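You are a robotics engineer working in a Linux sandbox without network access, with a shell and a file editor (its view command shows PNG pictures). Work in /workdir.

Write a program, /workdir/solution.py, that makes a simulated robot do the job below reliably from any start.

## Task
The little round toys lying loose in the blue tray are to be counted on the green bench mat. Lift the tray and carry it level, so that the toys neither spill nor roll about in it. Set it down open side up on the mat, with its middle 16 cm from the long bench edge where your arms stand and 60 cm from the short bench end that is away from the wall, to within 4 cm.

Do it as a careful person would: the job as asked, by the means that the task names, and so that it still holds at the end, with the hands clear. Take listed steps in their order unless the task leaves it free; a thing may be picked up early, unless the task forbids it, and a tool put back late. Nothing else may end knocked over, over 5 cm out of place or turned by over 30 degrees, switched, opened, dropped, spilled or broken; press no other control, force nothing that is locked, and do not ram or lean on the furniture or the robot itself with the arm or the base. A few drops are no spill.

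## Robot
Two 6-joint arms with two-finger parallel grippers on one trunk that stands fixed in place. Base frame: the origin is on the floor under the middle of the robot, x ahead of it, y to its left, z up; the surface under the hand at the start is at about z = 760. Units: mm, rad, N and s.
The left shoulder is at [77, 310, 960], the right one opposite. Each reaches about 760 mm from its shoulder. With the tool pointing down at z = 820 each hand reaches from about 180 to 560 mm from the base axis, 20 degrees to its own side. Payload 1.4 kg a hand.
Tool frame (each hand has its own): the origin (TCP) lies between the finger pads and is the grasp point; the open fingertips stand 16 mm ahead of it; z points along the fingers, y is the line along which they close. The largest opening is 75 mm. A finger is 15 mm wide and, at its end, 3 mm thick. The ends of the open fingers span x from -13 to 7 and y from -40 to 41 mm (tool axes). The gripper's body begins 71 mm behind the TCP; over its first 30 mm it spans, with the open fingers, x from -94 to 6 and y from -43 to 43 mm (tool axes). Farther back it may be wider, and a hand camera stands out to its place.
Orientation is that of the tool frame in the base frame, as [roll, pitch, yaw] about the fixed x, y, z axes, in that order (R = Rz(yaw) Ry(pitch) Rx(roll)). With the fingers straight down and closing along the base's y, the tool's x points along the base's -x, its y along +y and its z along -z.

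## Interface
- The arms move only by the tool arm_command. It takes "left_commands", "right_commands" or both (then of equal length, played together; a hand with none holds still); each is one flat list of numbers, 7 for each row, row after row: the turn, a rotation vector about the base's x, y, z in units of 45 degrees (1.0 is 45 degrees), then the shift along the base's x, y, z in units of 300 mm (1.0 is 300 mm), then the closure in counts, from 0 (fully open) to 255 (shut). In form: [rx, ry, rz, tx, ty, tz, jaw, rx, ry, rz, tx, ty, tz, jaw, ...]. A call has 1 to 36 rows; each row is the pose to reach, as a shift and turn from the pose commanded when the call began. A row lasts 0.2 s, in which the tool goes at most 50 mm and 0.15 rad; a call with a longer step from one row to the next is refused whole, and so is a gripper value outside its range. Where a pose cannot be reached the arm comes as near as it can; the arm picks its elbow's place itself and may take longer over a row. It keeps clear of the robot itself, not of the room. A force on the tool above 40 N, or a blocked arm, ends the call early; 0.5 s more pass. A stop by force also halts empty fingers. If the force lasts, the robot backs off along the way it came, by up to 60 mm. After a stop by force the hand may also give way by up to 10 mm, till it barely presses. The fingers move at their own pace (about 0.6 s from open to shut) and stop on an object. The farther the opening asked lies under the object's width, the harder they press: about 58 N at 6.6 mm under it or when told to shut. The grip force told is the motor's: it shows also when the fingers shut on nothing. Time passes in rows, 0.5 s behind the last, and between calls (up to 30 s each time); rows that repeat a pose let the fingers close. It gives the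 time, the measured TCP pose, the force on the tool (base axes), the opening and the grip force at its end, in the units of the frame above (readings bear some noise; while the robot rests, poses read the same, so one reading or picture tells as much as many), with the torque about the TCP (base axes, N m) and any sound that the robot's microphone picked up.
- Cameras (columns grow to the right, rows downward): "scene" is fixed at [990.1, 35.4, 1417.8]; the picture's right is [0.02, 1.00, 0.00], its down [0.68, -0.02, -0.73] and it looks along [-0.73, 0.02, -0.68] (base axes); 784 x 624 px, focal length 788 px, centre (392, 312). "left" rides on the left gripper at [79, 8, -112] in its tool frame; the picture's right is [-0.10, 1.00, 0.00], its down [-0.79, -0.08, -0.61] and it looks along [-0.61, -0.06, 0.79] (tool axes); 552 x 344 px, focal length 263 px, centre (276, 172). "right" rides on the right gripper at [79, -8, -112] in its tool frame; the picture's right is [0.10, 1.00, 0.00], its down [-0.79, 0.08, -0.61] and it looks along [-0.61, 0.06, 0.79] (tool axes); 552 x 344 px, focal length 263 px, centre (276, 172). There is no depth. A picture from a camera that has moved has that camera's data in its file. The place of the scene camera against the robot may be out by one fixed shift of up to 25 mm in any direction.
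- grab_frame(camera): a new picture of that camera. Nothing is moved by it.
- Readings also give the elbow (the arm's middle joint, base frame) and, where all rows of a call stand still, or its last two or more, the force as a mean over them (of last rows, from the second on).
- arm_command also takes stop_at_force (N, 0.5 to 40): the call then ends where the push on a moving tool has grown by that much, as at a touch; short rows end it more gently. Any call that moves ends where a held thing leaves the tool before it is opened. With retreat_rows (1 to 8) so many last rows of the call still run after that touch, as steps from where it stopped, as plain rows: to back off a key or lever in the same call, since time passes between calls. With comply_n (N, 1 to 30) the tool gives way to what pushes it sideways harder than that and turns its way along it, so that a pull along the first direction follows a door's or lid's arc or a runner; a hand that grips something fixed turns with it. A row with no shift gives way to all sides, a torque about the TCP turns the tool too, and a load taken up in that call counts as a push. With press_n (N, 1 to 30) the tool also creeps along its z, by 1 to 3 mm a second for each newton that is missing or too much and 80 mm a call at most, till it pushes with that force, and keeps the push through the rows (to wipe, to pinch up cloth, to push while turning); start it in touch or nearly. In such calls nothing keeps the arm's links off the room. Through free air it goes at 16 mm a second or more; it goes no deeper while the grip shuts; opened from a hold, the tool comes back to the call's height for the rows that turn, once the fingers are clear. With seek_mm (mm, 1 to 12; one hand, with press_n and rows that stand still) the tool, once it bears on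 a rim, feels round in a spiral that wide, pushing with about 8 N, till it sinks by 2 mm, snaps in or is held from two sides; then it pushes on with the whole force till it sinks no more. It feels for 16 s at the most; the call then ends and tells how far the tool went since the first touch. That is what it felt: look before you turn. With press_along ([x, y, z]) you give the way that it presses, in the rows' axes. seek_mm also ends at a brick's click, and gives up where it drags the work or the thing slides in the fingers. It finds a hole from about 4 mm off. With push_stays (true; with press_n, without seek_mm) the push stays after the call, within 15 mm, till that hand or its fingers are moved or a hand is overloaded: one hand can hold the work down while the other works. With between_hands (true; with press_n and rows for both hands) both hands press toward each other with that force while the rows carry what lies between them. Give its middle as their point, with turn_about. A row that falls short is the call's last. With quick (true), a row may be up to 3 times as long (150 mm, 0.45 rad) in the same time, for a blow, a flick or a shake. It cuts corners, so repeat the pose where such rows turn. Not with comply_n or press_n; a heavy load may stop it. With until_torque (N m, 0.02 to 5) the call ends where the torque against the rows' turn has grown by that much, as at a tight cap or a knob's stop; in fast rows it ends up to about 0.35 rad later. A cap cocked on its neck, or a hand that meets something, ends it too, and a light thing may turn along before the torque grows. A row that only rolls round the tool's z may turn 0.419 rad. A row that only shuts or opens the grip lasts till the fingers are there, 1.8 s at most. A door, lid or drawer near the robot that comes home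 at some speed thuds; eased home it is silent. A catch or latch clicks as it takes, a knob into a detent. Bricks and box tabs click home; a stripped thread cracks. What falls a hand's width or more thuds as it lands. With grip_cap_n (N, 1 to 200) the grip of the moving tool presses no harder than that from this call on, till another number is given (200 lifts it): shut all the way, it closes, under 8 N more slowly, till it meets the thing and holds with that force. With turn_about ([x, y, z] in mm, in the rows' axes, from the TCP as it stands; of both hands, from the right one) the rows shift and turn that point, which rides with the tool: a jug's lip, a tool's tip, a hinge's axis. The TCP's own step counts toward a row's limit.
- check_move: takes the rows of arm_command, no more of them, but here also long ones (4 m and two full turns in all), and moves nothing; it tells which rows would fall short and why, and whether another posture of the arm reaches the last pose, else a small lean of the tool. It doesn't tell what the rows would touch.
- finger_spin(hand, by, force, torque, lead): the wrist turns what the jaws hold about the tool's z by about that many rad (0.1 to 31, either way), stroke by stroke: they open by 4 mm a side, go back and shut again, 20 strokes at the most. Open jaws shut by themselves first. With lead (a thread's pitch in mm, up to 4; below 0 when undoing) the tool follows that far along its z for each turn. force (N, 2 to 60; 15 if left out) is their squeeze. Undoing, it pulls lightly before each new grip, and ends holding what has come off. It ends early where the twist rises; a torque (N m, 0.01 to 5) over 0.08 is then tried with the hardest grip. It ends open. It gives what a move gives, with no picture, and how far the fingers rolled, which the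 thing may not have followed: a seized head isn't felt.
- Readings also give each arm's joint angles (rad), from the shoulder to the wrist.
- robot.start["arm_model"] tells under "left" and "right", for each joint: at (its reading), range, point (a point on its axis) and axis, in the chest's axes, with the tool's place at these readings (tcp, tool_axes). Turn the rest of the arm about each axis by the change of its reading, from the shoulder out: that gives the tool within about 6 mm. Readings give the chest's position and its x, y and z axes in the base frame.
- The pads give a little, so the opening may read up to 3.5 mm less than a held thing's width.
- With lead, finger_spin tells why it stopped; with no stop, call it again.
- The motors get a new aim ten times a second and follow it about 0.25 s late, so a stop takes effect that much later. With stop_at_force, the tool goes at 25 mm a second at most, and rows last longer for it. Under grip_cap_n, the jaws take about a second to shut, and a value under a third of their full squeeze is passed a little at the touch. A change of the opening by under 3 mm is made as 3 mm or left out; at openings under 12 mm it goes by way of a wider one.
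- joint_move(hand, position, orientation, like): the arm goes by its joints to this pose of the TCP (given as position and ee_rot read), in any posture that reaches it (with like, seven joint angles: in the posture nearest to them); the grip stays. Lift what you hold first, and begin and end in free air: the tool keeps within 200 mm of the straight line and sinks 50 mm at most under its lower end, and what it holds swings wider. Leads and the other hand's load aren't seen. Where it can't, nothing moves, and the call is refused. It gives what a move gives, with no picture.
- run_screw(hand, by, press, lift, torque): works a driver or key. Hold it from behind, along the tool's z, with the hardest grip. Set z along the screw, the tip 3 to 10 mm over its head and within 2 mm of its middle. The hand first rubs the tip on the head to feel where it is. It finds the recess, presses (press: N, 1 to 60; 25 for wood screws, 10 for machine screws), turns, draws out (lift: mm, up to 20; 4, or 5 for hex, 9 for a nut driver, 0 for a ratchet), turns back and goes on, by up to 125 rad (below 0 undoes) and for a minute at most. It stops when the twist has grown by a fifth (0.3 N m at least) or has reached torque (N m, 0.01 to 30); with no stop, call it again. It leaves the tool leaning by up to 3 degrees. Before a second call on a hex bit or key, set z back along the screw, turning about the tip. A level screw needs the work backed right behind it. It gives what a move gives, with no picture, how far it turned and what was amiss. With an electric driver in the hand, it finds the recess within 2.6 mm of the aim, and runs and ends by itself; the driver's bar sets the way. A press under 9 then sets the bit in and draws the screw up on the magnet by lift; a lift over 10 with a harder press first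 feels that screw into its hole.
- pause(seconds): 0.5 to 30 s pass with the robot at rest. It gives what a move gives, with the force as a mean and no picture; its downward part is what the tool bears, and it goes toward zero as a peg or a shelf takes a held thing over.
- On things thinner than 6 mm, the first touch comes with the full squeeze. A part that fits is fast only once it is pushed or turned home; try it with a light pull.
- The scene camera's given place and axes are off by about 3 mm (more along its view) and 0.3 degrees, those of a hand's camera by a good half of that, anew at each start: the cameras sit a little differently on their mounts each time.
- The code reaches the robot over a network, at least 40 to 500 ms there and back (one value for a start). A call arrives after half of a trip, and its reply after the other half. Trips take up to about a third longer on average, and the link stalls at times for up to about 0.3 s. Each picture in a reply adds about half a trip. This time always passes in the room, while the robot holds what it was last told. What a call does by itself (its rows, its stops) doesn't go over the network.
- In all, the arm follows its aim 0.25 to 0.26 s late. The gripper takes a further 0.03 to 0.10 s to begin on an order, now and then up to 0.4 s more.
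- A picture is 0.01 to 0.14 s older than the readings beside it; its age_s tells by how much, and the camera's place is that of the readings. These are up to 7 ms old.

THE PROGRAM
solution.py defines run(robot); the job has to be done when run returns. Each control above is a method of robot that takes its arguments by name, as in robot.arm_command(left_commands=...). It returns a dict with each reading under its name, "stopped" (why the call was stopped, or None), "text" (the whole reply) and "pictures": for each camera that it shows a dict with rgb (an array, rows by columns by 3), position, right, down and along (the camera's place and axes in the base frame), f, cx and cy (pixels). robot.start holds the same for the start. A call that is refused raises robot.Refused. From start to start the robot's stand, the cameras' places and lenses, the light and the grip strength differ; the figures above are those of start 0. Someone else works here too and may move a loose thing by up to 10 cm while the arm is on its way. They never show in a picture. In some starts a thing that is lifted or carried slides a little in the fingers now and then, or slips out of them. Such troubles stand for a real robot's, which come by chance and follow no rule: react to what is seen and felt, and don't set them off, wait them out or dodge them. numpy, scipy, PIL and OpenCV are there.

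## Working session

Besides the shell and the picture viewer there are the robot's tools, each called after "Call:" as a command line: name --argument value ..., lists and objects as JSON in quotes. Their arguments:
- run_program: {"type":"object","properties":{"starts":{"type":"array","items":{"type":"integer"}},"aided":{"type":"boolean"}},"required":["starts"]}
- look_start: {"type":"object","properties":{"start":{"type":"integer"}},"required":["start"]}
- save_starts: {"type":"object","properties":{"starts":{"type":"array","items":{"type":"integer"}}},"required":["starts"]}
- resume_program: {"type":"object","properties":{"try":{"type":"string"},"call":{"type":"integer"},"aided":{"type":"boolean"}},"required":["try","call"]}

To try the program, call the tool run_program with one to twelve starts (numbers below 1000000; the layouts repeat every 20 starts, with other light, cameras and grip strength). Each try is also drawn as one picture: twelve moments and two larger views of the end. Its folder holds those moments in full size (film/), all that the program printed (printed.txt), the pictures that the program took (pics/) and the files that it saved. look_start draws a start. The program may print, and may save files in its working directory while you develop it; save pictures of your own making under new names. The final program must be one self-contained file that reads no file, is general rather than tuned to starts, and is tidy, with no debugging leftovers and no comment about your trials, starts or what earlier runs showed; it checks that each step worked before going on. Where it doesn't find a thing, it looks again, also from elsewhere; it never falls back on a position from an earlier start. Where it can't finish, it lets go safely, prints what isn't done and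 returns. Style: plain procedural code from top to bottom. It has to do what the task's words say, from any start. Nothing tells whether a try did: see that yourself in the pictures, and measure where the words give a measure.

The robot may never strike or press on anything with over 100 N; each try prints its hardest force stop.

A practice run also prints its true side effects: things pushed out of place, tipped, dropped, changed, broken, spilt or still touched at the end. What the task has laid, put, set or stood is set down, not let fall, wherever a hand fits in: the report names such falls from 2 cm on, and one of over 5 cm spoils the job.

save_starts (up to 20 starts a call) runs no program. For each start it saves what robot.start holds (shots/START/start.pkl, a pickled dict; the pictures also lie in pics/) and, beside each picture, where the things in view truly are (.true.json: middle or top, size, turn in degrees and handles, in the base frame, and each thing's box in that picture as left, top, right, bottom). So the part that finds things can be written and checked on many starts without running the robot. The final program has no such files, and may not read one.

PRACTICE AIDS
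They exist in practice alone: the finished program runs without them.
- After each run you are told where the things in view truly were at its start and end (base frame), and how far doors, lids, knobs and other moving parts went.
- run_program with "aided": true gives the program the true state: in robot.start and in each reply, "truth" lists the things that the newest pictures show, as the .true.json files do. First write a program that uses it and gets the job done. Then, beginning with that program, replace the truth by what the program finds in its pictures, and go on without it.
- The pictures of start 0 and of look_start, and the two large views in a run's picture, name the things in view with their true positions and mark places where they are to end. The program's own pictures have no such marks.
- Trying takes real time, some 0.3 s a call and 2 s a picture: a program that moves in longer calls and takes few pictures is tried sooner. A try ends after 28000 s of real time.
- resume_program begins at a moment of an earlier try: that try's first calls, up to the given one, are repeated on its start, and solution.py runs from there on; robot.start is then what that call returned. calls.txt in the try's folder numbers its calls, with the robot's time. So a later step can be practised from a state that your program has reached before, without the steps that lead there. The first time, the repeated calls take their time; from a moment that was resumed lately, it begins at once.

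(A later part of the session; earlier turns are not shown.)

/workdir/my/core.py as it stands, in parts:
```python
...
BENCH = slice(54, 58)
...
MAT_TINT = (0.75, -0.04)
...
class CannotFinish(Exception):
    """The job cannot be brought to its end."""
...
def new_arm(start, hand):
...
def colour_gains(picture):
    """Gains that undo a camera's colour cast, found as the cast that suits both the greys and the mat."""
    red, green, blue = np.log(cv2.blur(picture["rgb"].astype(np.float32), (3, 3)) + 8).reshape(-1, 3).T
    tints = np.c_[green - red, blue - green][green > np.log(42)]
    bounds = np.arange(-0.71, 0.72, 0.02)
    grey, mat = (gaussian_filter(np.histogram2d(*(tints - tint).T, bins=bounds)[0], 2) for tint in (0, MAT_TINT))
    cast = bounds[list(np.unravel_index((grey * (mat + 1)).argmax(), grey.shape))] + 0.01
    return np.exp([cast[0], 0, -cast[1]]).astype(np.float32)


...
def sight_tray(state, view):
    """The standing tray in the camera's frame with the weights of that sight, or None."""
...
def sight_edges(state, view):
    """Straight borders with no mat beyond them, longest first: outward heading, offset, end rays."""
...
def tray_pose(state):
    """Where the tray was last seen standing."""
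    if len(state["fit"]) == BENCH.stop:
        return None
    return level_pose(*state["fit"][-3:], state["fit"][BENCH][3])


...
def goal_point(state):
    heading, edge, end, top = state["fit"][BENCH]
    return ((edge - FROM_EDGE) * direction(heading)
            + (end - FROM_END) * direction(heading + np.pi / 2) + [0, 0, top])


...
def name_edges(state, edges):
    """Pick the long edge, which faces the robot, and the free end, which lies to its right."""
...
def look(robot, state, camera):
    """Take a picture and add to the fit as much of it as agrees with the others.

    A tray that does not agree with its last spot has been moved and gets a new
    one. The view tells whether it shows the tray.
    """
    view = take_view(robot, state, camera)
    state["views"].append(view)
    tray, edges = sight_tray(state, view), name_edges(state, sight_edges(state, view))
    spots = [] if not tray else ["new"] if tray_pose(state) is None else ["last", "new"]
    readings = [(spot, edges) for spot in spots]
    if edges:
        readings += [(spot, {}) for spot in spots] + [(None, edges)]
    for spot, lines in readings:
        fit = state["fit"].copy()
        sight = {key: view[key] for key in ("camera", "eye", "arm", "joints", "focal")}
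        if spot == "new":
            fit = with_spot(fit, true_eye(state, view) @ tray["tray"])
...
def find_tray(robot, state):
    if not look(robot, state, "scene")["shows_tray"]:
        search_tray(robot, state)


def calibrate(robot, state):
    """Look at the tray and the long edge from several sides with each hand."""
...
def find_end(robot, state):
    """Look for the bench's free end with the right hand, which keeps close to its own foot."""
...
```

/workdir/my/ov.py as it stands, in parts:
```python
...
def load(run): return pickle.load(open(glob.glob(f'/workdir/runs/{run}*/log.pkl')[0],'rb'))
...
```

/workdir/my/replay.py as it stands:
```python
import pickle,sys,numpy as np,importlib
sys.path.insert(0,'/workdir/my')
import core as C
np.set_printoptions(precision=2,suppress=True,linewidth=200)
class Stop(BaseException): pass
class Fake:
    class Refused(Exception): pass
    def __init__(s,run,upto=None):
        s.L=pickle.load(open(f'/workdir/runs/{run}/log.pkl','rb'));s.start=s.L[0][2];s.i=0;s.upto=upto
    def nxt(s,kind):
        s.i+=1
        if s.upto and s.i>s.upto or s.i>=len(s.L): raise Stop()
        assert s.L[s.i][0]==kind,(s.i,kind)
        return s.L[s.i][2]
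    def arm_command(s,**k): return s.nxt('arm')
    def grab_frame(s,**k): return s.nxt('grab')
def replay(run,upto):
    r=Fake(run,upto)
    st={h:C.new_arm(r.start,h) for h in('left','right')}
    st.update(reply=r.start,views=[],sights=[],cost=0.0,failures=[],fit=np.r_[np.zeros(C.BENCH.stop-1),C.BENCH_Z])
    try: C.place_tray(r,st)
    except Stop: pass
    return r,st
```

View /workdir/my/v.png

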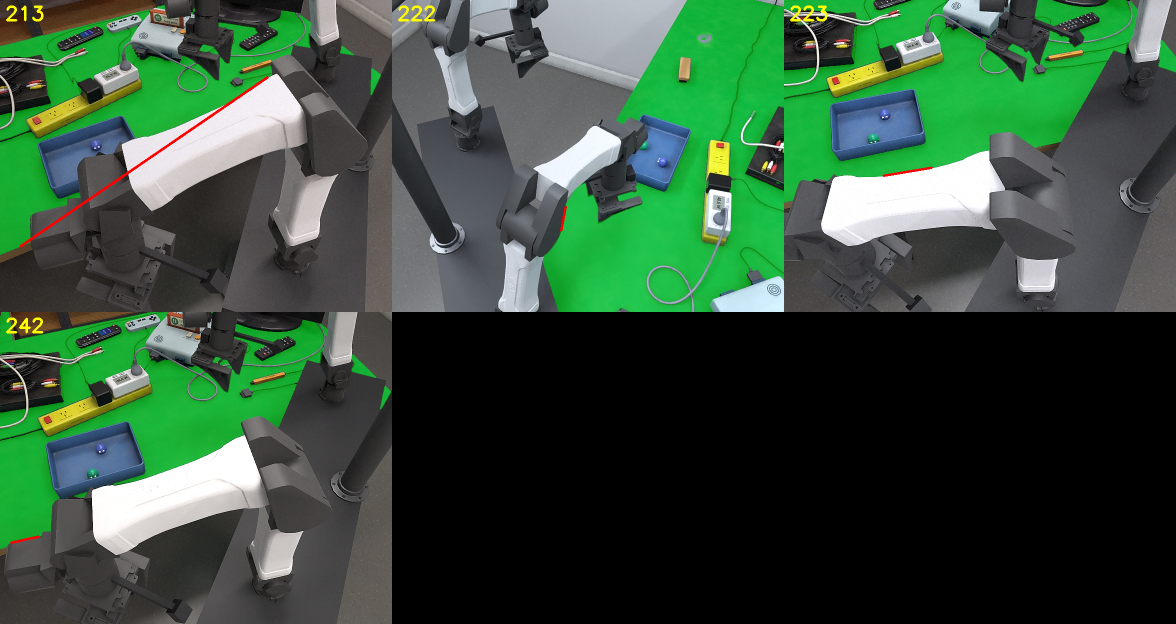

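```bash
cd /workdir && python3 - <<'E'
p='my/core.py'
s=open(p).read()
def rep(a,b):
    global s
    assert s.count(a)==1,a
    s=s.replace(a,b)
rep('''    A tray that does not agree with its last spot has been moved and gets a new
    one. The view tells whether it shows the tray.
''','''    A tray that does not agree with its last spot has been moved and gets a new
    one. Only the hands look for the bench's edges, since the arms may hide them
    from the fixed camera. The view tells whether it shows the tray.
''')
rep('''    tray, edges = sight_tray(state, view), name_edges(state, sight_edges(state, view))
''','''    tray = sight_tray(state, view)
    edges = name_edges(state, sight_edges(state, view)) if view["arm"] else {}
''')
rep('''    grey, mat = (gaussian_filter(np.histogram2d(*(tints - tint).T, bins=bounds)[0], 2) for tint in (0, MAT_TINT))
''','''    grey, mat = (gaussian_filter(np.histogram2d(*(tints - tint).T, bins=bounds)[0], 2)
                 for tint in ((0, 0), MAT_TINT))
''')
open(p,'w').write(s)
E
cat > my/replay2.py <<'E'
import pickle,sys,glob,numpy as np,importlib,cv2
sys.path.insert(0,'/workdir/my')
from multiprocessing import Pool
from replay import Fake,Stop
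import core as C, core_v1 as O
np.set_printoptions(precision=1,suppress=True,linewidth=200)
TR=np.array([(636.4,99),(601,134.4),(565.7,169.7)]);GO=np.array([(361,-163),(325.5,-127.5),(290,-92)])
def spoil(rgb,gain,blur,noise,rng):
    x=rgb*np.array(gain,np.float32)
    if blur: x=cv2.GaussianBlur(x,(0,0),blur)
    return np.clip(x+noise*rng.standard_normal(x.shape),0,255).astype(np.uint8)
def one(a):
    run,mod,sp=a;M={'new':C,'old':O}[mod]
    r=Fake(run);rng=np.random.default_rng(0)
    if sp:
        for k,_,rep in r.L[:40]:
            for p in (rep.get('pictures') or {}).values(): p['rgb']=spoil(p['rgb'],*sp,rng)
    st={h:M.new_arm(r.start,h) for h in('left','right')}
    if M is C: st['gains']={c:C.colour_gains(p) for c,p in r.start['pictures'].items()}
    st.update(reply=r.start,views=[],sights=[],cost=0.0,failures=[],fit=np.r_[np.zeros(M.BENCH.stop-1),M.BENCH_Z])
    try:
        M.find_tray(r,st);M.calibrate(r,st);M.find_end(r,st)
    except (AssertionError,Stop,M.CannotFinish) as e: return [np.nan]*3
    t,g=M.tray_pose(st)[:2,3],M.goal_point(st)[:2]
    i=np.linalg.norm(TR-t,axis=1).argmin()
    return np.linalg.norm(g-GO[i]),np.linalg.norm(g-t-GO[i]+TR[i]),st['cost']
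if __name__=='__main__':
    runs=[p.split('/')[-2] for p in sorted(glob.glob('/workdir/runs/01[34]_*/log.pkl'))]
    for mod,sp in eval(sys.argv[1]):
        with Pool(2) as P: X=np.array(P.map(one,[(r,mod,sp) for r in runs]))
        print(mod,sp,'lost',np.isnan(X[:,0]).sum(),'of',len(X),'mean',np.nanmean(X,0),'max',np.nanmax(X,0),flush=True)
E
time python3 my/replay2.py "[('old',None),('new',None),('new',((1.3,1,.8),0,0)),('new',((.75,1,1.25),0,0)),('new',((1,1,1),1.0,6)),('new',((1.5,1.5,1.5),0,0)),('new',((.55,.55,.55),0,3))]"
```

```text
old None lost 0 of 15 mean [ 2.7  3.1 26.2] max [ 5.2  8.7 40.8]
new None lost 0 of 15 mean [ 2.7  3.  23.8] max [ 4.9  8.5 41.3]
new ((1.3, 1, 0.8), 0, 0) lost 0 of 15 mean [ 2.6  3.  24. ] max [ 5.   8.6 41.6]
new ((0.75, 1, 1.25), 0, 0) lost 0 of 15 mean [ 2.7  3.  23.7] max [ 4.9  8.4 40.9]
new ((1, 1, 1), 1.0, 6) lost 0 of 15 mean [ 3.3  4.1 31. ] max [ 5.7 11.2 45.7]
new ((1.5, 1.5, 1.5), 0, 0) lost 0 of 15 mean [ 2.7  3.2 31.4] max [ 5.1  8.7 89. ]
new ((0.55, 0.55, 0.55), 0, 3) lost 0 of 15 mean [ 3.7  3.5 40.2] max [ 6.5  8.1 78.4]
real	1m38.648s
user	3m10.451s
sys	0m2.236s
```

```bash
cd /workdir && cat > my/colour5.py <<'E'
import os,cv2,numpy as np,pickle
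np.set_printoptions(precision=2,suppress=True,linewidth=200)
rows=pickle.load(open('my/colour_rows.pkl','rb'))
for c in('left','right'):
    X=[]
    for r in rows[c]:
        s=int(r[0]);g=cv2.imread(f'shots/{s}/pics/000_{c}.png').astype(np.float32)
        y=g[...,1]
        noise=np.median(np.abs(g-cv2.medianBlur(g,3)).mean(-1))
        a=np.hypot(cv2.Sobel(y,-1,1,0),cv2.Sobel(y,-1,0,1));yb=cv2.GaussianBlur(y,(0,0),2);b=np.hypot(cv2.Sobel(yb,-1,1,0),cv2.Sobel(yb,-1,0,1))
        m=b>np.percentile(b,98)
        X.append([s,noise,np.percentile(a[m]/b[m],90),r[5],np.hypot(r[1],r[2])])
    X=np.array(X)
    for n,k,sg in(('noise',1,-1),('sharp',2,1),('bright',3,-1),('dark',3,1),('cast',4,-1)):
        o=np.argsort(sg*X[:,k])[:4];print(c,n,'median %.2f'%np.median(X[:,k]),[(int(X[i,0]),round(X[i,k],2)) for i in o])
P=np.array([np.r_[S['left_position'],S['right_position'],S['left_ee_rot'][2],S['right_ee_rot'][2]] for S in (pickle.load(open(f'shots/{s}/start.pkl','rb')) for s in os.listdir('shots'))])
print(P.min(0),P.max(0))
E
python3 my/colour5.py | sed 's/np.float64//g'; cp my/core.py solution.py
```

```text
left noise median 0.67 [(10, (1.33)), (16, (1.33)), (256, (1.33)), (11, (1.0))]
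left sharp median 3.01 [(245, (2.23)), (240, (2.25)), (222, (2.3)), (213, (2.34))]
left bright median 133.42 [(0, (209.76)), (233, (174.86)), (266, (171.11)), (275, (168.75))]
left dark median 133.42 [(279, (105.52)), (4, (106.59)), (242, (108.56)), (271, (109.17))]
left cast median 0.03 [(214, (0.14)), (265, (0.14)), (226, (0.11)), (13, (0.09))]
right noise median 0.67 [(261, (1.33)), (5, (1.0)), (204, (1.0)), (210, (1.0))]
right sharp median 2.74 [(276, (2.04)), (6, (2.08)), (212, (2.11)), (7, (2.15))]
right bright median 132.21 [(206, (186.73)), (223, (162.4)), (257, (153.86)), (245, (153.17))]
right dark median 132.21 [(271, (104.9)), (255, (106.31)), (12022, (108.29)), (258, (109.32))]
right cast median 0.03 [(257, (0.16)), (208, (0.13)), (221, (0.11)), (270, (0.1))]
[ 246.1   119.1   964.    251.7  -196.7   965.8    -3.14   -3.14] [ 370.7   481.4  1025.    369.6   -60.4  1030.8     3.14    3.14]
```

Call:
run_program --starts '[12022,213,222,223,242,245,257,206,214,276]' --aided false

```text
start 12022: the program ran to its end; ended at 142 s after 75 calls; force stops 0; side effects: none; picture: runs/023_start12022/film.png
truly, at the start (base frame, mm): parts tray middle [601.0, 134.0, 785.0], turned -45.0 degrees; bench top [559.0, -276.0, 760.0], turned -135.0 degrees; light pen plug middle [309.0, -308.0, 767.0], turned -45.0 degrees; light pen middle [269.0, -404.0, 767.0], turned -135.0 degrees; television plug middle [640.0, -179.0, 857.0], turned -123.0 degrees; television mains cord middle [364.0, -466.0, 791.0]; phono plug middle [453.0, -425.0, 765.0], turned 74.0 degrees; power meter middle [660.0, -148.0, 809.0], turned -123.0 degrees; meter reset key middle [680.0, -153.0, 840.0], slid to -0.0 (shut 0.0, open 1.0); console reset button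 middle [544.0, -437.0, 831.0], slid to -0.0 (shut 0.0, open 3.0); meter mode key middle [693.0, -133.0, 840.0], slid to -0.0 (shut 0.0, open 1.0); console power switch middle [576.0, -438.0, 832.0], slid to 12.0 (shut 0.0, open 12.0)
truly, at the end (base frame, mm): parts tray middle [326.0, -130.0, 785.0], turned -53.0 degrees; bench top [559.0, -276.0, 760.0], turned -135.0 degrees; toy blob middle [318.0, -86.0, 777.0], turned -143.0 degrees; light pen cord middle [136.0, -499.0, 763.0]; toy blob middle [335.0, -174.0, 777.0], turned -143.0 degrees; light pen middle [269.0, -404.0, 767.0], turned -135.0 degrees; television remote aspect key middle [274.0, -579.0, 779.0], slid to -0.0 (shut 0.0, open 1.0); television remote seven key middle [292.0, -550.0, 779.0], slid to -0.0 (shut 0.0, open 1.0); television remote left key middle [266.0, -593.0, 779.0], slid to -0.0 (shut 0.0, open 1.0); television volume up key middle [166.0, -757.0, 980.0], slid to -0.0 (shut 0.0, open 2.0); television volume down key middle [166.0, -755.0, 957.0], slid to -0.0 (shut 0.0, open 2.0); television remote four key middle [299.0, -538.0, 779.0], slid to -0.0 (shut 0.0, open 1.0); television down key middle [166.0, -759.0, 1004.0], slid to -0.0 (shut 0.0, open 2.0); television remote quieter key middle [258.0, -606.0, 779.0], slid to -0.0 (shut 0.0, open 1.0); television remote menu key middle [249.0, -624.0, 779.0], slid to -0.0 (shut 0.0, open 1.0); television remote zero key middle [298.0, -569.0, 779.0], slid to -0.0 (shut 0.0, open 1.0)
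truly, parts that move: meter reset key slides from 0 (shut) to 1 (open) mm: -0 at the start, -0 to -0 on the way, -0 at the end; console reset button slides from 0 (shut) to 3 (open) mm: -0 at the start, -0 to -0 on the way, -0 at the end; meter mode key slides from 0 (shut) to 1 (open) mm: -0 at the start, -0 to -0 on the way, -0 at the end; console power switch slides from 0 (shut) to 12 (open) mm: 12 at the start, 12 to 12 on the way, 12 at the end; television volume up key slides from 0 (shut) to 2 (open) mm: -0 at the start, -0 to -0 on the way, -0 at the end; television down key slides from 0 (shut) to 2 (open) mm: -0 at the start, -0 to -0 on the way, -0 at the end; television remote aspect key slides from 0 (shut) to 1 (open) mm: -0 at the start, -0 to -0 on the way, -0 at the end; television remote seven key slides from 0 (shut) to 1 (open) mm: -0 at the start, -0 to -0 on the way, -0 at the end
Done: the tray stands 3 mm from its place and the hands are clear.

start 213: the program ran to its end; ended at 139 s after 75 calls; force stops 0; side effects: none; picture: runs/023_start213/film.png
truly, at the start (base frame, mm): parts tray middle [601.0, 134.0, 785.0], turned -45.0 degrees; bench top [559.0, -276.0, 760.0], turned -135.0 degrees; light pen plug middle [309.0, -308.0, 767.0], turned -45.0 degrees; television plug middle [640.0, -179.0, 857.0], turned -123.0 degrees; light pen middle [269.0, -404.0, 767.0], turned -135.0 degrees; power meter middle [660.0, -148.0, 809.0], turned -123.0 degrees; meter reset key middle [680.0, -153.0, 840.0], slid to -0.0 (shut 0.0, open 1.0); meter mode key middle [693.0, -133.0, 840.0], slid to -0.0 (shut 0.0, open 1.0); phono plug middle [453.0, -425.0, 765.0], turned 74.0 degrees; television mains cord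 middle [364.0, -466.0, 791.0]; toy blob middle [615.0, 92.0, 777.0], turned -135.0 degrees; power adapter middle [708.0, -67.0, 811.0], turned -123.0 degrees; console reset button middle [544.0, -437.0, 831.0], slid to -0.0 (shut 0.0, open 3.0); toy blob middle [587.0, 177.0, 777.0], turned -135.0 degrees; console power switch middle [576.0, -438.0, 832.0], slid to 12.0 (shut 0.0, open 12.0)
truly, at the end (base frame, mm): parts tray middle [328.0, -127.0, 785.0], turned -49.0 degrees; bench top [559.0, -276.0, 760.0], turned -135.0 degrees; toy blob middle [318.0, -86.0, 777.0], turned -139.0 degrees; light pen cord middle [136.0, -499.0, 763.0]; toy blob middle [353.0, -183.0, 777.0], turned -131.0 degrees; light pen middle [269.0, -404.0, 767.0], turned -135.0 degrees; television volume up key middle [166.0, -757.0, 980.0], slid to -0.0 (shut 0.0, open 2.0); television remote aspect key middle [274.0, -579.0, 779.0], slid to -0.0 (shut 0.0, open 1.0); television down key middle [166.0, -759.0, 1004.0], slid to -0.0 (shut 0.0, open 2.0); television remote seven key middle [292.0, -550.0, 779.0], slid to -0.0 (shut 0.0, open 1.0); television remote left key middle [266.0, -593.0, 779.0], slid to -0.0 (shut 0.0, open 1.0); television remote quieter key middle [258.0, -606.0, 779.0], slid to -0.0 (shut 0.0, open 1.0); television up key middle [166.0, -761.0, 1027.0], slid to -0.0 (shut 0.0, open 2.0); television remote menu key middle [249.0, -624.0, 779.0], slid to -0.0 (shut 0.0, open 1.0); television remote up key middle [287.0, -587.0, 779.0], slid to -0.0 (shut 0.0, open 1.0); television remote zero key middle [298.0, -569.0, 779.0], slid to -0.0 (shut 0.0, open 1.0)
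truly, parts that move: meter reset key slides from 0 (shut) to 1 (open) mm: -0 at the start, -0 to -0 on the way, -0 at the end; meter mode key slides from 0 (shut) to 1 (open) mm: -0 at the start, -0 to -0 on the way, -0 at the end; console reset button slides from 0 (shut) to 3 (open) mm: -0 at the start, -0 to -0 on the way, -0 at the end; console power switch slides from 0 (shut) to 12 (open) mm: 12 at the start, 12 to 12 on the way, 12 at the end; television down key slides from 0 (shut) to 2 (open) mm: -0 at the start, -0 to -0 on the way, -0 at the end; television remote aspect key slides from 0 (shut) to 1 (open) mm: -0 at the start, -0 to -0 on the way, -0 at the end; television remote seven key slides from 0 (shut) to 1 (open) mm: -0 at the start, -0 to -0 on the way, -0 at the end; television remote left key slides from 0 (shut) to 1 (open) mm: -0 at the start, -0 to -0 on the way, -0 at the end
Done: the tray stands 3 mm from its place and the hands are clear.

start 222: the program ran to its end; ended at 152 s after 75 calls; force stops 0; side effects: none; picture: runs/023_start222/film.png
truly, at the start (base frame, mm): parts tray middle [601.0, 134.0, 785.0], turned -45.0 degrees; light pen plug middle [309.0, -308.0, 767.0], turned -45.0 degrees; television plug middle [640.0, -179.0, 857.0], turned -123.0 degrees; light pen middle [269.0, -404.0, 767.0], turned -135.0 degrees; power meter middle [660.0, -148.0, 809.0], turned -123.0 degrees; meter reset key middle [680.0, -153.0, 840.0], slid to -0.0 (shut 0.0, open 1.0); meter mode key middle [693.0, -133.0, 840.0], slid to -0.0 (shut 0.0, open 1.0); toy blob middle [615.0, 92.0, 777.0], turned -135.0 degrees; phono plug middle [453.0, -425.0, 765.0], turned 74.0 degrees; television mains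 cord middle [364.0, -466.0, 791.0]; power adapter middle [708.0, -67.0, 811.0], turned -123.0 degrees; console reset button middle [544.0, -437.0, 831.0], slid to -0.0 (shut 0.0, open 3.0); toy blob middle [587.0, 177.0, 777.0], turned -135.0 degrees; console power switch middle [576.0, -438.0, 832.0], slid to 12.0 (shut 0.0, open 12.0)
truly, at the end (base frame, mm): parts tray middle [327.0, -129.0, 785.0], turned -53.0 degrees; bench top [559.0, -276.0, 760.0], turned -135.0 degrees; light pen cord middle [136.0, -499.0, 763.0]; toy blob middle [319.0, -85.0, 777.0], turned -143.0 degrees; toy blob middle [334.0, -172.0, 777.0], turned -143.0 degrees; light pen middle [269.0, -404.0, 767.0], turned -135.0 degrees; television remote aspect key middle [274.0, -579.0, 779.0], slid to -0.0 (shut 0.0, open 1.0); television remote seven key middle [292.0, -550.0, 779.0], slid to -0.0 (shut 0.0, open 1.0); television remote left key middle [266.0, -593.0, 779.0], slid to -0.0 (shut 0.0, open 1.0); television remote four key middle [299.0, -538.0, 779.0], slid to -0.0 (shut 0.0, open 1.0); television volume up key middle [166.0, -757.0, 980.0], slid to -0.0 (shut 0.0, open 2.0); television remote quieter key middle [258.0, -606.0, 779.0], slid to -0.0 (shut 0.0, open 1.0); television down key middle [166.0, -759.0, 1004.0], slid to -0.0 (shut 0.0, open 2.0); television remote menu key middle [249.0, -624.0, 779.0], slid to -0.0 (shut 0.0, open 1.0); television remote zero key middle [298.0, -569.0, 779.0], slid to -0.0 (shut 0.0, open 1.0); television remote up key middle [287.0, -587.0, 779.0], slid to -0.0 (shut 0.0, open 1.0)
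truly, parts that move: meter reset key slides from 0 (shut) to 1 (open) mm: -0 at the start, -0 to -0 on the way, -0 at the end; meter mode key slides from 0 (shut) to 1 (open) mm: -0 at the start, -0 to -0 on the way, -0 at the end; console reset button slides from 0 (shut) to 3 (open) mm: -0 at the start, -0 to -0 on the way, -0 at the end; console power switch slides from 0 (shut) to 12 (open) mm: 12 at the start, 12 to 12 on the way, 12 at the end; television volume up key slides from 0 (shut) to 2 (open) mm: -0 at the start, -0 to -0 on the way, -0 at the end; television remote aspect key slides from 0 (shut) to 1 (open) mm: -0 at the start, -0 to -0 on the way, -0 at the end; television remote seven key slides from 0 (shut) to 1 (open) mm: -0 at the start, -0 to -0 on the way, -0 at the end; television down key slides from 0 (shut) to 2 (open) mm: -0 at the start, -0 to -0 on the way, -0 at the end
Done: the tray stands 2 mm from its place and the hands are clear.

start 223: the program ran to its end; ended at 120 s after 75 calls; force stops 0; side effects: none; picture: runs/023_start223/film.png
truly, at the start (base frame, mm): parts tray middle [636.0, 99.0, 785.0], turned -45.0 degrees; bench top [594.0, -311.0, 760.0], turned -135.0 degrees; light pen plug middle [344.0, -343.0, 767.0], turned -45.0 degrees; light pen middle [305.0, -439.0, 767.0], turned -135.0 degrees; television plug middle [675.0, -214.0, 857.0], turned -123.0 degrees; television mains cord middle [400.0, -501.0, 791.0]; power meter middle [695.0, -183.0, 809.0], turned -123.0 degrees; phono plug middle [489.0, -460.0, 765.0], turned 74.0 degrees; meter reset key middle [715.0, -188.0, 840.0], slid to -0.0 (shut 0.0, open 1.0); toy blob middle [651.0, 57.0, 777.0], turned -135.0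 degrees; meter mode key middle [728.0, -168.0, 840.0], slid to -0.0 (shut 0.0, open 1.0)
truly, at the end (base frame, mm): parts tray middle [365.0, -160.0, 785.0], turned -49.0 degrees; bench top [594.0, -311.0, 760.0], turned -135.0 degrees; toy blob middle [353.0, -117.0, 777.0], turned -139.0 degrees; light pen cord middle [171.0, -535.0, 763.0]; toy blob middle [375.0, -203.0, 777.0], turned -139.0 degrees; light pen middle [305.0, -439.0, 767.0], turned -135.0 degrees; television remote seven key middle [327.0, -585.0, 779.0], slid to -0.0 (shut 0.0, open 1.0); television remote four key middle [335.0, -573.0, 779.0], slid to -0.0 (shut 0.0, open 1.0); television remote aspect key middle [310.0, -614.0, 779.0], slid to -0.0 (shut 0.0, open 1.0); television remote one key middle [342.0, -561.0, 779.0], slid to -0.0 (shut 0.0, open 1.0); television remote left key middle [302.0, -628.0, 779.0], slid to -0.0 (shut 0.0, open 1.0); television remote quieter key middle [293.0, -642.0, 779.0], slid to -0.0 (shut 0.0, open 1.0); television volume down key middle [201.0, -790.0, 957.0], slid to -0.0 (shut 0.0, open 2.0); television volume up key middle [201.0, -792.0, 980.0], slid to -0.0 (shut 0.0, open 2.0); television remote menu key middle [285.0, -660.0, 779.0], slid to -0.0 (shut 0.0, open 1.0); television down key middle [201.0, -794.0, 1004.0], slid to -0.0 (shut 0.0, open 2.0)
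truly, parts that move: meter reset key slides from 0 (shut) to 1 (open) mm: -0 at the start, -0 to -0 on the way, -0 at the end; meter mode key slides from 0 (shut) to 1 (open) mm: -0 at the start, -0 to -0 on the way, -0 at the end; television remote one key slides from 0 (shut) to 1 (open) mm: -0 at the start, -0 to -0 on the way, -0 at the end; television remote four key slides from 0 (shut) to 1 (open) mm: -0 at the start, -0 to -0 on the way, -0 at the end; television remote seven key slides from 0 (shut) to 1 (open) mm: -0 at the start, -0 to -0 on the way, -0 at the end; television remote two key slides from 0 (shut) to 1 (open) mm: -0 at the start, -0 to -0 on the way, -0 at the end; television remote five key slides from 0 (shut) to 1 (open) mm: -0 at the start, -0 to -0 on the way, -0 at the end; television remote source key slides from 0 (shut) to 1 (open) mm: -0 at the start, -0 to -0 on the way, -0 at the end
Done: the tray stands 3 mm from its place and the hands are clear.

start 242: the program ran to its end; ended at 125 s after 75 calls; force stops 0; side effects: none; picture: runs/023_start242/film.png
truly, at the start (base frame, mm): parts tray middle [601.0, 134.0, 785.0], turned -45.0 degrees; bench top [559.0, -276.0, 760.0], turned -135.0 degrees; light pen plug middle [309.0, -308.0, 767.0], turned -45.0 degrees; light pen middle [270.0, -404.0, 767.0], turned -135.0 degrees; television plug middle [640.0, -178.0, 857.0], turned -123.0 degrees; power meter middle [660.0, -148.0, 809.0], turned -123.0 degrees; television mains cord middle [364.0, -466.0, 791.0]; phono plug middle [453.0, -425.0, 765.0], turned 74.0 degrees; meter reset key middle [680.0, -153.0, 840.0], slid to -0.0 (shut 0.0, open 1.0); meter mode key middle [693.0, -133.0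, 840.0], slid to -0.0 (shut 0.0, open 1.0); console reset button middle [544.0, -437.0, 831.0], slid to -0.0 (shut 0.0, open 3.0); toy blob middle [615.0, 92.0, 777.0], turned -135.0 degrees; power adapter middle [708.0, -66.0, 811.0], turned -123.0 degrees; television remote power key middle [316.0, -514.0, 779.0], slid to -0.0 (shut 0.0, open 1.0); console power switch middle [576.0, -438.0, 832.0], slid to 12.0 (shut 0.0, open 12.0); gamepad plug middle [663.0, -331.0, 791.0], turned 179.0 degrees
truly, at the end (base frame, mm): parts tray middle [327.0, -127.0, 785.0], turned -49.0 degrees; bench top [559.0, -276.0, 760.0], turned -135.0 degrees; toy blob middle [316.0, -84.0, 777.0], turned -139.0 degrees; light pen cord middle [136.0, -499.0, 763.0]; toy blob middle [338.0, -170.0, 777.0], turned -139.0 degrees; light pen middle [270.0, -404.0, 767.0], turned -135.0 degrees; television remote aspect key middle [275.0, -579.0, 779.0], slid to -0.0 (shut 0.0, open 1.0); television remote seven key middle [292.0, -550.0, 779.0], slid to -0.0 (shut 0.0, open 1.0); television remote left key middle [266.0, -593.0, 779.0], slid to -0.0 (shut 0.0, open 1.0); television remote four key middle [299.0, -538.0, 779.0], slid to -0.0 (shut 0.0, open 1.0); television volume up key middle [166.0, -757.0, 980.0], slid to -0.0 (shut 0.0, open 2.0); television remote quieter key middle [258.0, -606.0, 779.0], slid to -0.0 (shut 0.0, open 1.0); television down key middle [166.0, -759.0, 1004.0], slid to -0.0 (shut 0.0, open 2.0); television remote menu key middle [249.0, -624.0, 779.0], slid to -0.0 (shut 0.0, open 1.0); television remote zero key middle [298.0, -569.0, 779.0], slid to -0.0 (shut 0.0, open 1.0); television remote up key middle [287.0, -587.0, 779.0], slid to -0.0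 (shut 0.0, open 1.0)
truly, parts that move: meter reset key slides from 0 (shut) to 1 (open) mm: -0 at the start, -0 to -0 on the way, -0 at the end; meter mode key slides from 0 (shut) to 1 (open) mm: -0 at the start, -0 to -0 on the way, -0 at the end; console reset button slides from 0 (shut) to 3 (open) mm: -0 at the start, -0 to -0 on the way, -0 at the end; television remote power key slides from 0 (shut) to 1 (open) mm: -0 at the start, -0 to -0 on the way, -0 at the end; console power switch slides from 0 (shut) to 12 (open) mm: 12 at the start, 12 to 12 on the way, 12 at the end; television remote two key slides from 0 (shut) to 1 (open) mm: -0 at the start, -0 to -0 on the way, -0 at the end; television remote menu key slides from 0 (shut) to 1 (open) mm: -0 at the start, -0 to -0 on the way, -0 at the end; television remote aspect key slides from 0 (shut) to 1 (open) mm: -0 at the start, -0 to -0 on the way, -0 at the end
Done: the tray stands 1 mm from its place and the hands are clear.

start 245: the program ran to its end; ended at 139 s after 79 calls; force stops 0; side effects: none; picture: runs/023_start245/film.png
truly, at the start (base frame, mm): parts tray middle [601.0, 134.0, 785.0], turned -45.0 degrees; bench top [559.0, -276.0, 760.0], turned -135.0 degrees; light pen plug middle [309.0, -308.0, 767.0], turned -45.0 degrees; toy blob middle [587.0, 177.0, 777.0], turned -135.0 degrees; light pen middle [270.0, -404.0, 767.0], turned -135.0 degrees; toy blob middle [615.0, 92.0, 777.0], turned -135.0 degrees; television plug middle [640.0, -178.0, 857.0], turned -123.0 degrees; television mains cord middle [364.0, -466.0, 791.0]; power meter middle [660.0, -148.0, 809.0], turned -123.0 degrees; phono plug middle [453.0, -425.0, 765.0],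 turned 74.0 degrees
truly, at the end (base frame, mm): parts tray middle [327.0, -122.0, 785.0], turned -53.0 degrees; light pen cord middle [136.0, -499.0, 763.0]; toy blob middle [319.0, -78.0, 777.0], turned -143.0 degrees; toy blob middle [335.0, -166.0, 777.0], turned -143.0 degrees; light pen middle [270.0, -404.0, 767.0], turned -135.0 degrees; television volume up key middle [166.0, -757.0, 980.0], slid to -0.0 (shut 0.0, open 2.0); television remote aspect key middle [275.0, -579.0, 779.0], slid to -0.0 (shut 0.0, open 1.0); television remote left key middle [266.0, -593.0, 779.0], slid to -0.0 (shut 0.0, open 1.0); television down key middle [166.0, -759.0, 1004.0], slid to -0.0 (shut 0.0, open 2.0); television remote seven key middle [292.0, -550.0, 779.0], slid to -0.0 (shut 0.0, open 1.0); television remote quieter key middle [258.0, -606.0, 779.0], slid to -0.0 (shut 0.0, open 1.0); television remote menu key middle [249.0, -624.0, 779.0], slid to -0.0 (shut 0.0, open 1.0); television remote up key middle [287.0, -587.0, 779.0], slid to -0.0 (shut 0.0, open 1.0); television remote zero key middle [298.0, -569.0, 779.0], slid to -0.0 (shut 0.0, open 1.0); television remote eight key middle [305.0, -557.0, 779.0], slid to -0.0 (shut 0.0, open 1.0); television remote down key middle [271.0, -614.0, 779.0], slid to -0.0 (shut 0.0, open 1.0)
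truly, parts that move: console reset button slides from 0 (shut) to 3 (open) mm: -0 at the start, -0 to -0 on the way, -0 at the end; console power switch slides from 0 (shut) to 12 (open) mm: 12 at the start, 12 to 12 on the way, 12 at the end; meter mode key slides from 0 (shut) to 1 (open) mm: -0 at the start, -0 to -0 on the way, -0 at the end; meter reset key slides from 0 (shut) to 1 (open) mm: -0 at the start, -0 to -0 on the way, -0 at the end; television volume up key slides from 0 (shut) to 2 (open) mm: -0 at the start, -0 to -0 on the way, -0 at the end; television remote aspect key slides from 0 (shut) to 1 (open) mm: -0 at the start, -0 to -0 on the way, -0 at the end; television remote left key slides from 0 (shut) to 1 (open) mm: -0 at the start, -0 to -0 on the way, -0 at the end; television remote seven key slides from 0 (shut) to 1 (open) mm: -0 at the start, -0 to -0 on the way, -0 at the end
Done: the tray stands 6 mm from its place and the hands are clear.

start 257: the program ran to its end; ended at 120 s after 75 calls; force stops 0; side effects: none; picture: runs/023_start257/film.png
truly, at the start (base frame, mm): parts tray middle [601.0, 134.0, 785.0], turned -45.0 degrees; bench top [559.0, -276.0, 760.0], turned -135.0 degrees; light pen plug middle [309.0, -308.0, 767.0], turned -45.0 degrees; toy blob middle [587.0, 177.0, 777.0], turned -135.0 degrees; toy blob middle [615.0, 92.0, 777.0], turned -135.0 degrees; light pen middle [269.0, -404.0, 767.0], turned -135.0 degrees; television plug middle [640.0, -179.0, 857.0], turned -123.0 degrees
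truly, at the end (base frame, mm): parts tray middle [327.0, -126.0, 785.0], turned -53.0 degrees; bench top [559.0, -276.0, 760.0], turned -135.0 degrees; toy blob middle [319.0, -83.0, 777.0], turned -143.0 degrees; light pen cord middle [136.0, -499.0, 763.0]; toy blob middle [336.0, -171.0, 777.0], turned -143.0 degrees; light pen middle [269.0, -404.0, 767.0], turned -135.0 degrees; television remote aspect key middle [274.0, -579.0, 779.0], slid to -0.0 (shut 0.0, open 1.0); television remote seven key middle [292.0, -550.0, 779.0], slid to -0.0 (shut 0.0, open 1.0); television remote left key middle [266.0, -593.0, 779.0], slid to -0.0 (shut 0.0, open 1.0); television volume up key middle [166.0, -757.0, 980.0], slid to -0.0 (shut 0.0, open 2.0); television remote four key middle [299.0, -538.0, 779.0], slid to -0.0 (shut 0.0, open 1.0); television down key middle [166.0, -759.0, 1004.0], slid to -0.0 (shut 0.0, open 2.0); television remote quieter key middle [258.0, -606.0, 779.0], slid to -0.0 (shut 0.0, open 1.0); television remote menu key middle [249.0, -624.0, 779.0], slid to -0.0 (shut 0.0, open 1.0); television remote up key middle [287.0, -587.0, 779.0], slid to -0.0 (shut 0.0, open 1.0); television remote zero key middle [298.0, -569.0, 779.0], slid to -0.0 (shut 0.0, open 1.0)
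truly, parts that move: console reset button slides from 0 (shut) to 3 (open) mm: -0 at the start, -0 to -0 on the way, -0 at the end; meter reset key slides from 0 (shut) to 1 (open) mm: -0 at the start, -0 to -0 on the way, -0 at the end; meter mode key slides from 0 (shut) to 1 (open) mm: -0 at the start, -0 to -0 on the way, -0 at the end; television down key slides from 0 (shut) to 2 (open) mm: -0 at the start, -0 to -0 on the way, -0 at the end; television remote aspect key slides from 0 (shut) to 1 (open) mm: -0 at the start, -0 to -0 on the way, -0 at the end; television remote seven key slides from 0 (shut) to 1 (open) mm: -0 at the start, -0 to -0 on the way, -0 at the end; television remote left key slides from 0 (shut) to 1 (open) mm: -0 at the start, -0 to -0 on the way, -0 at the end; television up key slides from 0 (shut) to 2 (open) mm: -0 at the start, -0 to -0 on the way, -0 at the end
Done: the tray stands 1 mm from its place and the hands are clear.

start 206: the program ran to its end; ended at 127 s after 76 calls; force stops 0; side effects: none; picture: runs/023_start206/film.png
truly, at the start (base frame, mm): parts tray middle [636.0, 99.0, 785.0], turned -45.0 degrees; bench top [594.0, -311.0, 760.0], turned -135.0 degrees; light pen plug middle [344.0, -343.0, 767.0], turned -45.0 degrees; light pen middle [305.0, -439.0, 767.0], turned -135.0 degrees; television plug middle [675.0, -214.0, 857.0], turned -123.0 degrees; television mains cord middle [400.0, -501.0, 791.0]; phono plug middle [489.0, -460.0, 765.0], turned 74.0 degrees; power meter middle [695.0, -183.0, 809.0], turned -123.0 degrees
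truly, at the end (base frame, mm): parts tray middle [366.0, -159.0, 785.0], turned -49.0 degrees; bench top [594.0, -311.0, 760.0], turned -135.0 degrees; toy blob middle [355.0, -116.0, 777.0], turned -139.0 degrees; light pen cord middle [171.0, -535.0, 763.0]; toy blob middle [377.0, -202.0, 777.0], turned -139.0 degrees; light pen middle [305.0, -439.0, 767.0], turned -135.0 degrees; television remote seven key middle [327.0, -585.0, 779.0], slid to -0.0 (shut 0.0, open 1.0); television remote aspect key middle [310.0, -614.0, 779.0], slid to -0.0 (shut 0.0, open 1.0); television remote four key middle [335.0, -573.0, 779.0], slid to -0.0 (shut 0.0, open 1.0); television remote left key middle [302.0, -628.0, 779.0], slid to -0.0 (shut 0.0, open 1.0); television remote quieter key middle [293.0, -642.0, 779.0], slid to -0.0 (shut 0.0, open 1.0); television volume up key middle [201.0, -792.0, 980.0], slid to -0.0 (shut 0.0, open 2.0); television volume down key middle [201.0, -790.0, 957.0], slid to -0.0 (shut 0.0, open 2.0); television down key middle [201.0, -794.0, 1004.0], slid to -0.0 (shut 0.0, open 2.0); television remote menu key middle [285.0, -660.0, 779.0], slid to -0.0 (shut 0.0, open 1.0); television remote zero key middle [333.0, -605.0, 779.0], slid to -0.0 (shut 0.0, open 1.0)
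truly, parts that move: meter reset key slides from 0 (shut) to 1 (open) mm: -0 at the start, -0 to -0 on the way, -0 at the end; meter mode key slides from 0 (shut) to 1 (open) mm: -0 at the start, -0 to -0 on the way, -0 at the end; console reset button slides from 0 (shut) to 3 (open) mm: -0 at the start, -0 to -0 on the way, -0 at the end; console power switch slides from 0 (shut) to 12 (open) mm: 12 at the start, 12 to 12 on the way, 12 at the end; television remote seven key slides from 0 (shut) to 1 (open) mm: -0 at the start, -0 to -0 on the way, -0 at the end; television remote aspect key slides from 0 (shut) to 1 (open) mm: -0 at the start, -0 to -0 on the way, -0 at the end; television remote four key slides from 0 (shut) to 1 (open) mm: -0 at the start, -0 to -0 on the way, -0 at the end; television remote left key slides from 0 (shut) to 1 (open) mm: -0 at the start, -0 to -0 on the way, -0 at the end
Done: the tray stands 2 mm from its place and the hands are clear.

start 214: the program ran to its end; ended at 227 s after 141 calls; force stops 0; side effects: none; picture: runs/023_start214/film.png
truly, at the start (base frame, mm): parts tray middle [601.0, 134.0, 785.0], turned -45.0 degrees; bench top [559.0, -276.0, 760.0], turned -135.0 degrees; light pen plug middle [309.0, -308.0, 767.0], turned -45.0 degrees; light pen middle [270.0, -404.0, 767.0], turned -135.0 degrees; television plug middle [640.0, -178.0, 857.0], turned -123.0 degrees; television mains cord middle [364.0, -466.0, 791.0]; phono plug middle [453.0, -425.0, 765.0], turned 74.0 degrees; power meter middle [660.0, -148.0, 809.0], turned -123.0 degrees; meter reset key middle [680.0, -153.0, 840.0], slid to -0.0 (shut 0.0, open 1.0); console reset button middle [544.0, -437.0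, 831.0], slid to -0.0 (shut 0.0, open 3.0); meter mode key middle [693.0, -133.0, 840.0], slid to -0.0 (shut 0.0, open 1.0); console power switch middle [576.0, -438.0, 832.0], slid to 12.0 (shut 0.0, open 12.0); toy blob middle [615.0, 92.0, 777.0], turned -135.0 degrees; power adapter middle [708.0, -66.0, 811.0], turned -123.0 degrees; gamepad plug middle [663.0, -331.0, 791.0], turned 179.0 degrees; light pen cord middle [136.0, -499.0, 763.0]
truly, at the end (base frame, mm): parts tray middle [330.0, -126.0, 785.0], turned -48.0 degrees; bench top [559.0, -276.0, 760.0], turned -135.0 degrees; light pen cord middle [136.0, -499.0, 763.0]; toy blob middle [326.0, -93.0, 777.0], turned -139.0 degrees; toy blob middle [340.0, -165.0, 777.0], turned -139.0 degrees; light pen middle [270.0, -404.0, 767.0], turned -135.0 degrees; television volume up key middle [166.0, -757.0, 980.0], slid to -0.0 (shut 0.0, open 2.0); television remote aspect key middle [275.0, -579.0, 779.0], slid to -0.0 (shut 0.0, open 1.0); television remote left key middle [266.0, -593.0, 779.0], slid to -0.0 (shut 0.0, open 1.0); television remote seven key middle [292.0, -550.0, 779.0], slid to -0.0 (shut 0.0, open 1.0); television down key middle [166.0, -759.0, 1004.0], slid to -0.0 (shut 0.0, open 2.0); television remote four key middle [299.0, -538.0, 779.0], slid to -0.0 (shut 0.0, open 1.0); television remote quieter key middle [258.0, -606.0, 779.0], slid to -0.0 (shut 0.0, open 1.0); television remote menu key middle [249.0, -624.0, 779.0], slid to -0.0 (shut 0.0, open 1.0); television remote up key middle [287.0, -587.0, 779.0], slid to -0.0 (shut 0.0, open 1.0); television remote zero key middle [298.0, -569.0, 779.0], slid to -0.0 (shut 0.0, open 1.0)
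truly, parts that move: meter reset key slides from 0 (shut) to 1 (open) mm: -0 at the start, -0 to -0 on the way, -0 at the end; console reset button slides from 0 (shut) to 3 (open) mm: -0 at the start, -0 to -0 on the way, -0 at the end; meter mode key slides from 0 (shut) to 1 (open) mm: -0 at the start, -0 to -0 on the way, -0 at the end; console power switch slides from 0 (shut) to 12 (open) mm: 12 at the start, 12 to 12 on the way, 12 at the end; television volume up key slides from 0 (shut) to 2 (open) mm: -0 at the start, -0 to -0 on the way, -0 at the end; television down key slides from 0 (shut) to 2 (open) mm: -0 at the start, -0 to -0 on the way, -0 at the end; television remote aspect key slides from 0 (shut) to 1 (open) mm: -0 at the start, -0 to -0 on the way, -0 at the end; television remote left key slides from 0 (shut) to 1 (open) mm: -0 at the start, -0 to -0 on the way, -0 at the end
The tray slid in the fingers and is set down for a new grip.
The tray slid in the fingers and is set down for a new grip.
Done: the tray stands 4 mm from its place and the hands are clear.

start 276: the program ran to its end; ended at 114 s after 75 calls; force stops 0; side effects: none; picture: runs/023_start276/film.png
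truly, at the start (base frame, mm): parts tray middle [601.0, 134.0, 785.0], turned -45.0 degrees; bench top [559.0, -276.0, 760.0], turned -135.0 degrees; light pen plug middle [309.0, -308.0, 767.0], turned -45.0 degrees; light pen middle [270.0, -404.0, 767.0], turned -135.0 degrees; toy blob middle [587.0, 177.0, 777.0], turned -135.0 degrees; television plug middle [640.0, -178.0, 857.0], turned -123.0 degrees; television mains cord middle [364.0, -466.0, 791.0]; phono plug middle [453.0, -425.0, 765.0], turned 74.0 degrees; toy blob middle [615.0, 92.0, 777.0], turned -135.0 degrees; power meter middle [660.0, -148.0, 809.0], turned -123.0 degrees; console reset button middle [544.0, -437.0, 831.0], slid to -0.0 (shut 0.0, open 3.0); meter reset key middle [680.0, -153.0, 840.0], slid to -0.0 (shut 0.0, open 1.0); meter mode key middle [693.0, -133.0, 840.0], slid to -0.0 (shut 0.0, open 1.0); console power switch middle [576.0, -438.0, 832.0], slid to 12.0 (shut 0.0, open 12.0)
truly, at the end (base frame, mm): parts tray middle [333.0, -120.0, 785.0], turned -49.0 degrees; bench top [559.0, -276.0, 760.0], turned -135.0 degrees; toy blob middle [322.0, -76.0, 777.0], turned -139.0 degrees; light pen cord middle [136.0, -499.0, 763.0]; toy blob middle [344.0, -163.0, 777.0], turned -139.0 degrees; light pen middle [270.0, -404.0, 767.0], turned -135.0 degrees; television volume up key middle [166.0, -757.0, 980.0], slid to -0.0 (shut 0.0, open 2.0); television remote aspect key middle [275.0, -579.0, 779.0], slid to -0.0 (shut 0.0, open 1.0); television down key middle [166.0, -759.0, 1004.0], slid to -0.0 (shut 0.0, open 2.0); television remote seven key middle [292.0, -550.0, 779.0], slid to -0.0 (shut 0.0, open 1.0); television remote left key middle [266.0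, -593.0, 779.0], slid to -0.0 (shut 0.0, open 1.0); television remote quieter key middle [258.0, -606.0, 779.0], slid to -0.0 (shut 0.0, open 1.0); television up key middle [166.0, -760.0, 1027.0], slid to -0.0 (shut 0.0, open 2.0); television remote menu key middle [249.0, -624.0, 779.0], slid to -0.0 (shut 0.0, open 1.0); television remote zero key middle [298.0, -569.0, 779.0], slid to -0.0 (shut 0.0, open 1.0); television remote up key middle [287.0, -587.0, 779.0], slid to -0.0 (shut 0.0, open 1.0)
truly, parts that move: console reset button slides from 0 (shut) to 3 (open) mm: -0 at the start, -0 to -0 on the way, -0 at the end; meter reset key slides from 0 (shut) to 1 (open) mm: -0 at the start, -0 to -0 on the way, -0 at the end; meter mode key slides from 0 (shut) to 1 (open) mm: -0 at the start, -0 to -0 on the way, -0 at the end; console power switch slides from 0 (shut) to 12 (open) mm: 12 at the start, 12 to 12 on the way, 12 at the end; television volume up key slides from 0 (shut) to 2 (open) mm: -0 at the start, -0 to -0 on the way, -0 at the end; television remote aspect key slides from 0 (shut) to 1 (open) mm: -0 at the start, -0 to -0 on the way, -0 at the end; television down key slides from 0 (shut) to 2 (open) mm: -0 at the start, -0 to -0 on the way, -0 at the end; television remote seven key slides from 0 (shut) to 1 (open) mm: -0 at the start, -0 to -0 on the way, -0 at the end
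Done: the tray stands 1 mm from its place and the hands are clear.
```

```bash
cd /workdir && tail -26 runs/023_start213/calls.txt | tr '\n' ';'; python3 - <<'E'
import cv2,glob,numpy as np,json
fs=sorted(glob.glob('runs/023_start213/pics/*left*.png'))[-16:]
ims=[]
for f in fs:
    im=cv2.resize(cv2.imread(f),None,fx=.6,fy=.6,interpolation=cv2.INTER_AREA)
    cv2.putText(im,f[-12:-9]+' z%.0f'%json.load(open(f[:-3]+'json'))['position'][2],(3,200),0,.5,(0,255,255),1);ims.append(im)
cv2.imwrite('my/v.png',np.vstack([np.hstack(ims[i:i+4]) for i in range(0,len(ims),4)]))
E
```

```text
50 97.5 s arm_command;51 97.8 s grab_frame;52 100.4 s arm_command;53 100.7 s grab_frame;54 103.3 s arm_command;55 103.6 s grab_frame;56 106.3 s arm_command;57 106.5 s grab_frame;58 109.2 s arm_command;59 109.5 s grab_frame;60 112.1 s arm_command;61 112.5 s grab_frame;62 115.1 s arm_command;63 115.4 s grab_frame;64 118.0 s arm_command;65 118.4 s grab_frame;66 120.4 s arm_command;67 120.8 s grab_frame;68 122.8 s arm_command;69 123.1 s grab_frame;70 125.3 s arm_command;71 127.6 s arm_command;72 130.7 s arm_command;73 132.7 s arm_command;74 137.9 s arm_command;75 138.2 s grab_frame;
```

View /workdir/my/v.png

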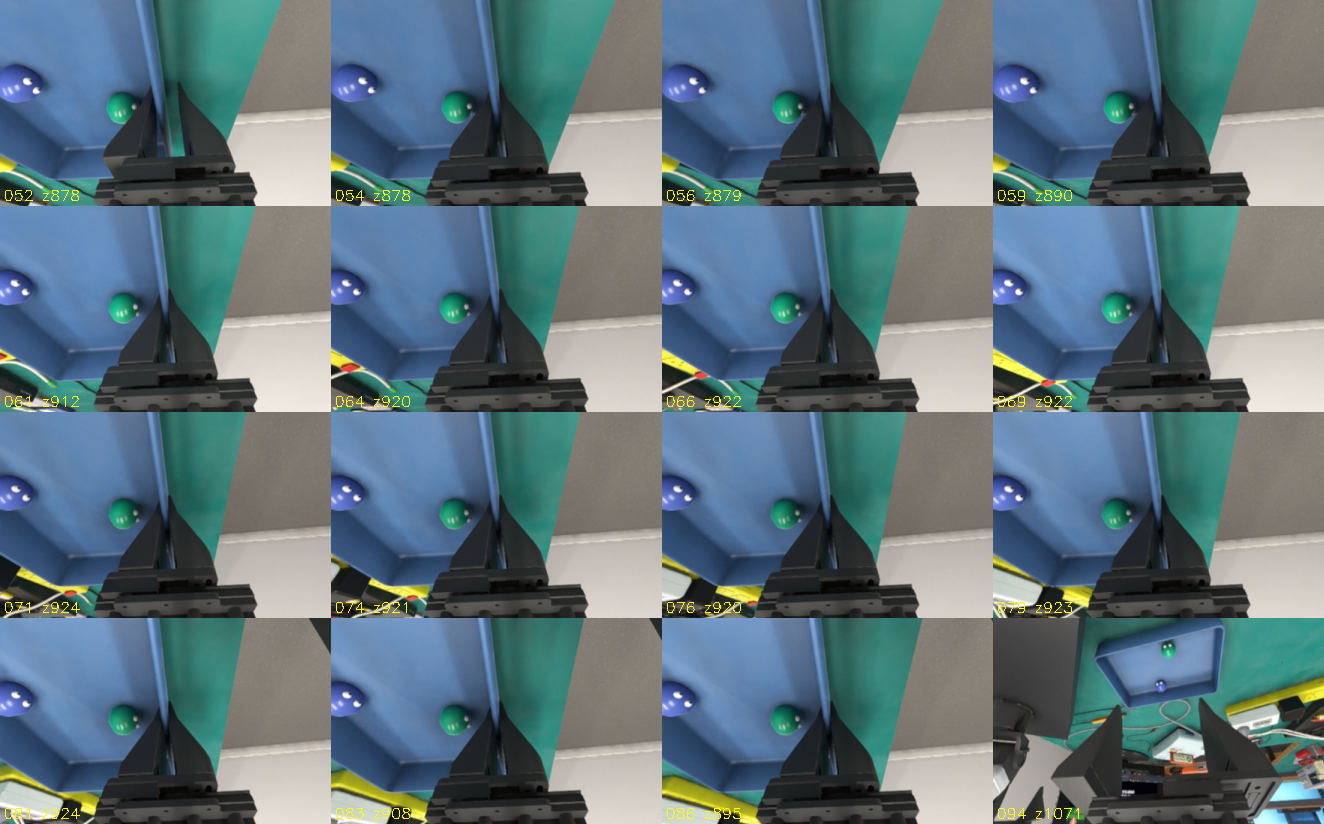

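```bash
cd /workdir && cp my/core.py solution.py && cat >> solution.py <<'E'


_find_end, _count = find_end, [0]


def find_end(robot, state):
    _find_end(robot, state)
    _count[0] += 1
    if _count[0] == 1:
        raise CannotFinish("of a forced test")
E
python3 -c "import solution"
```

```text
(no output)
```

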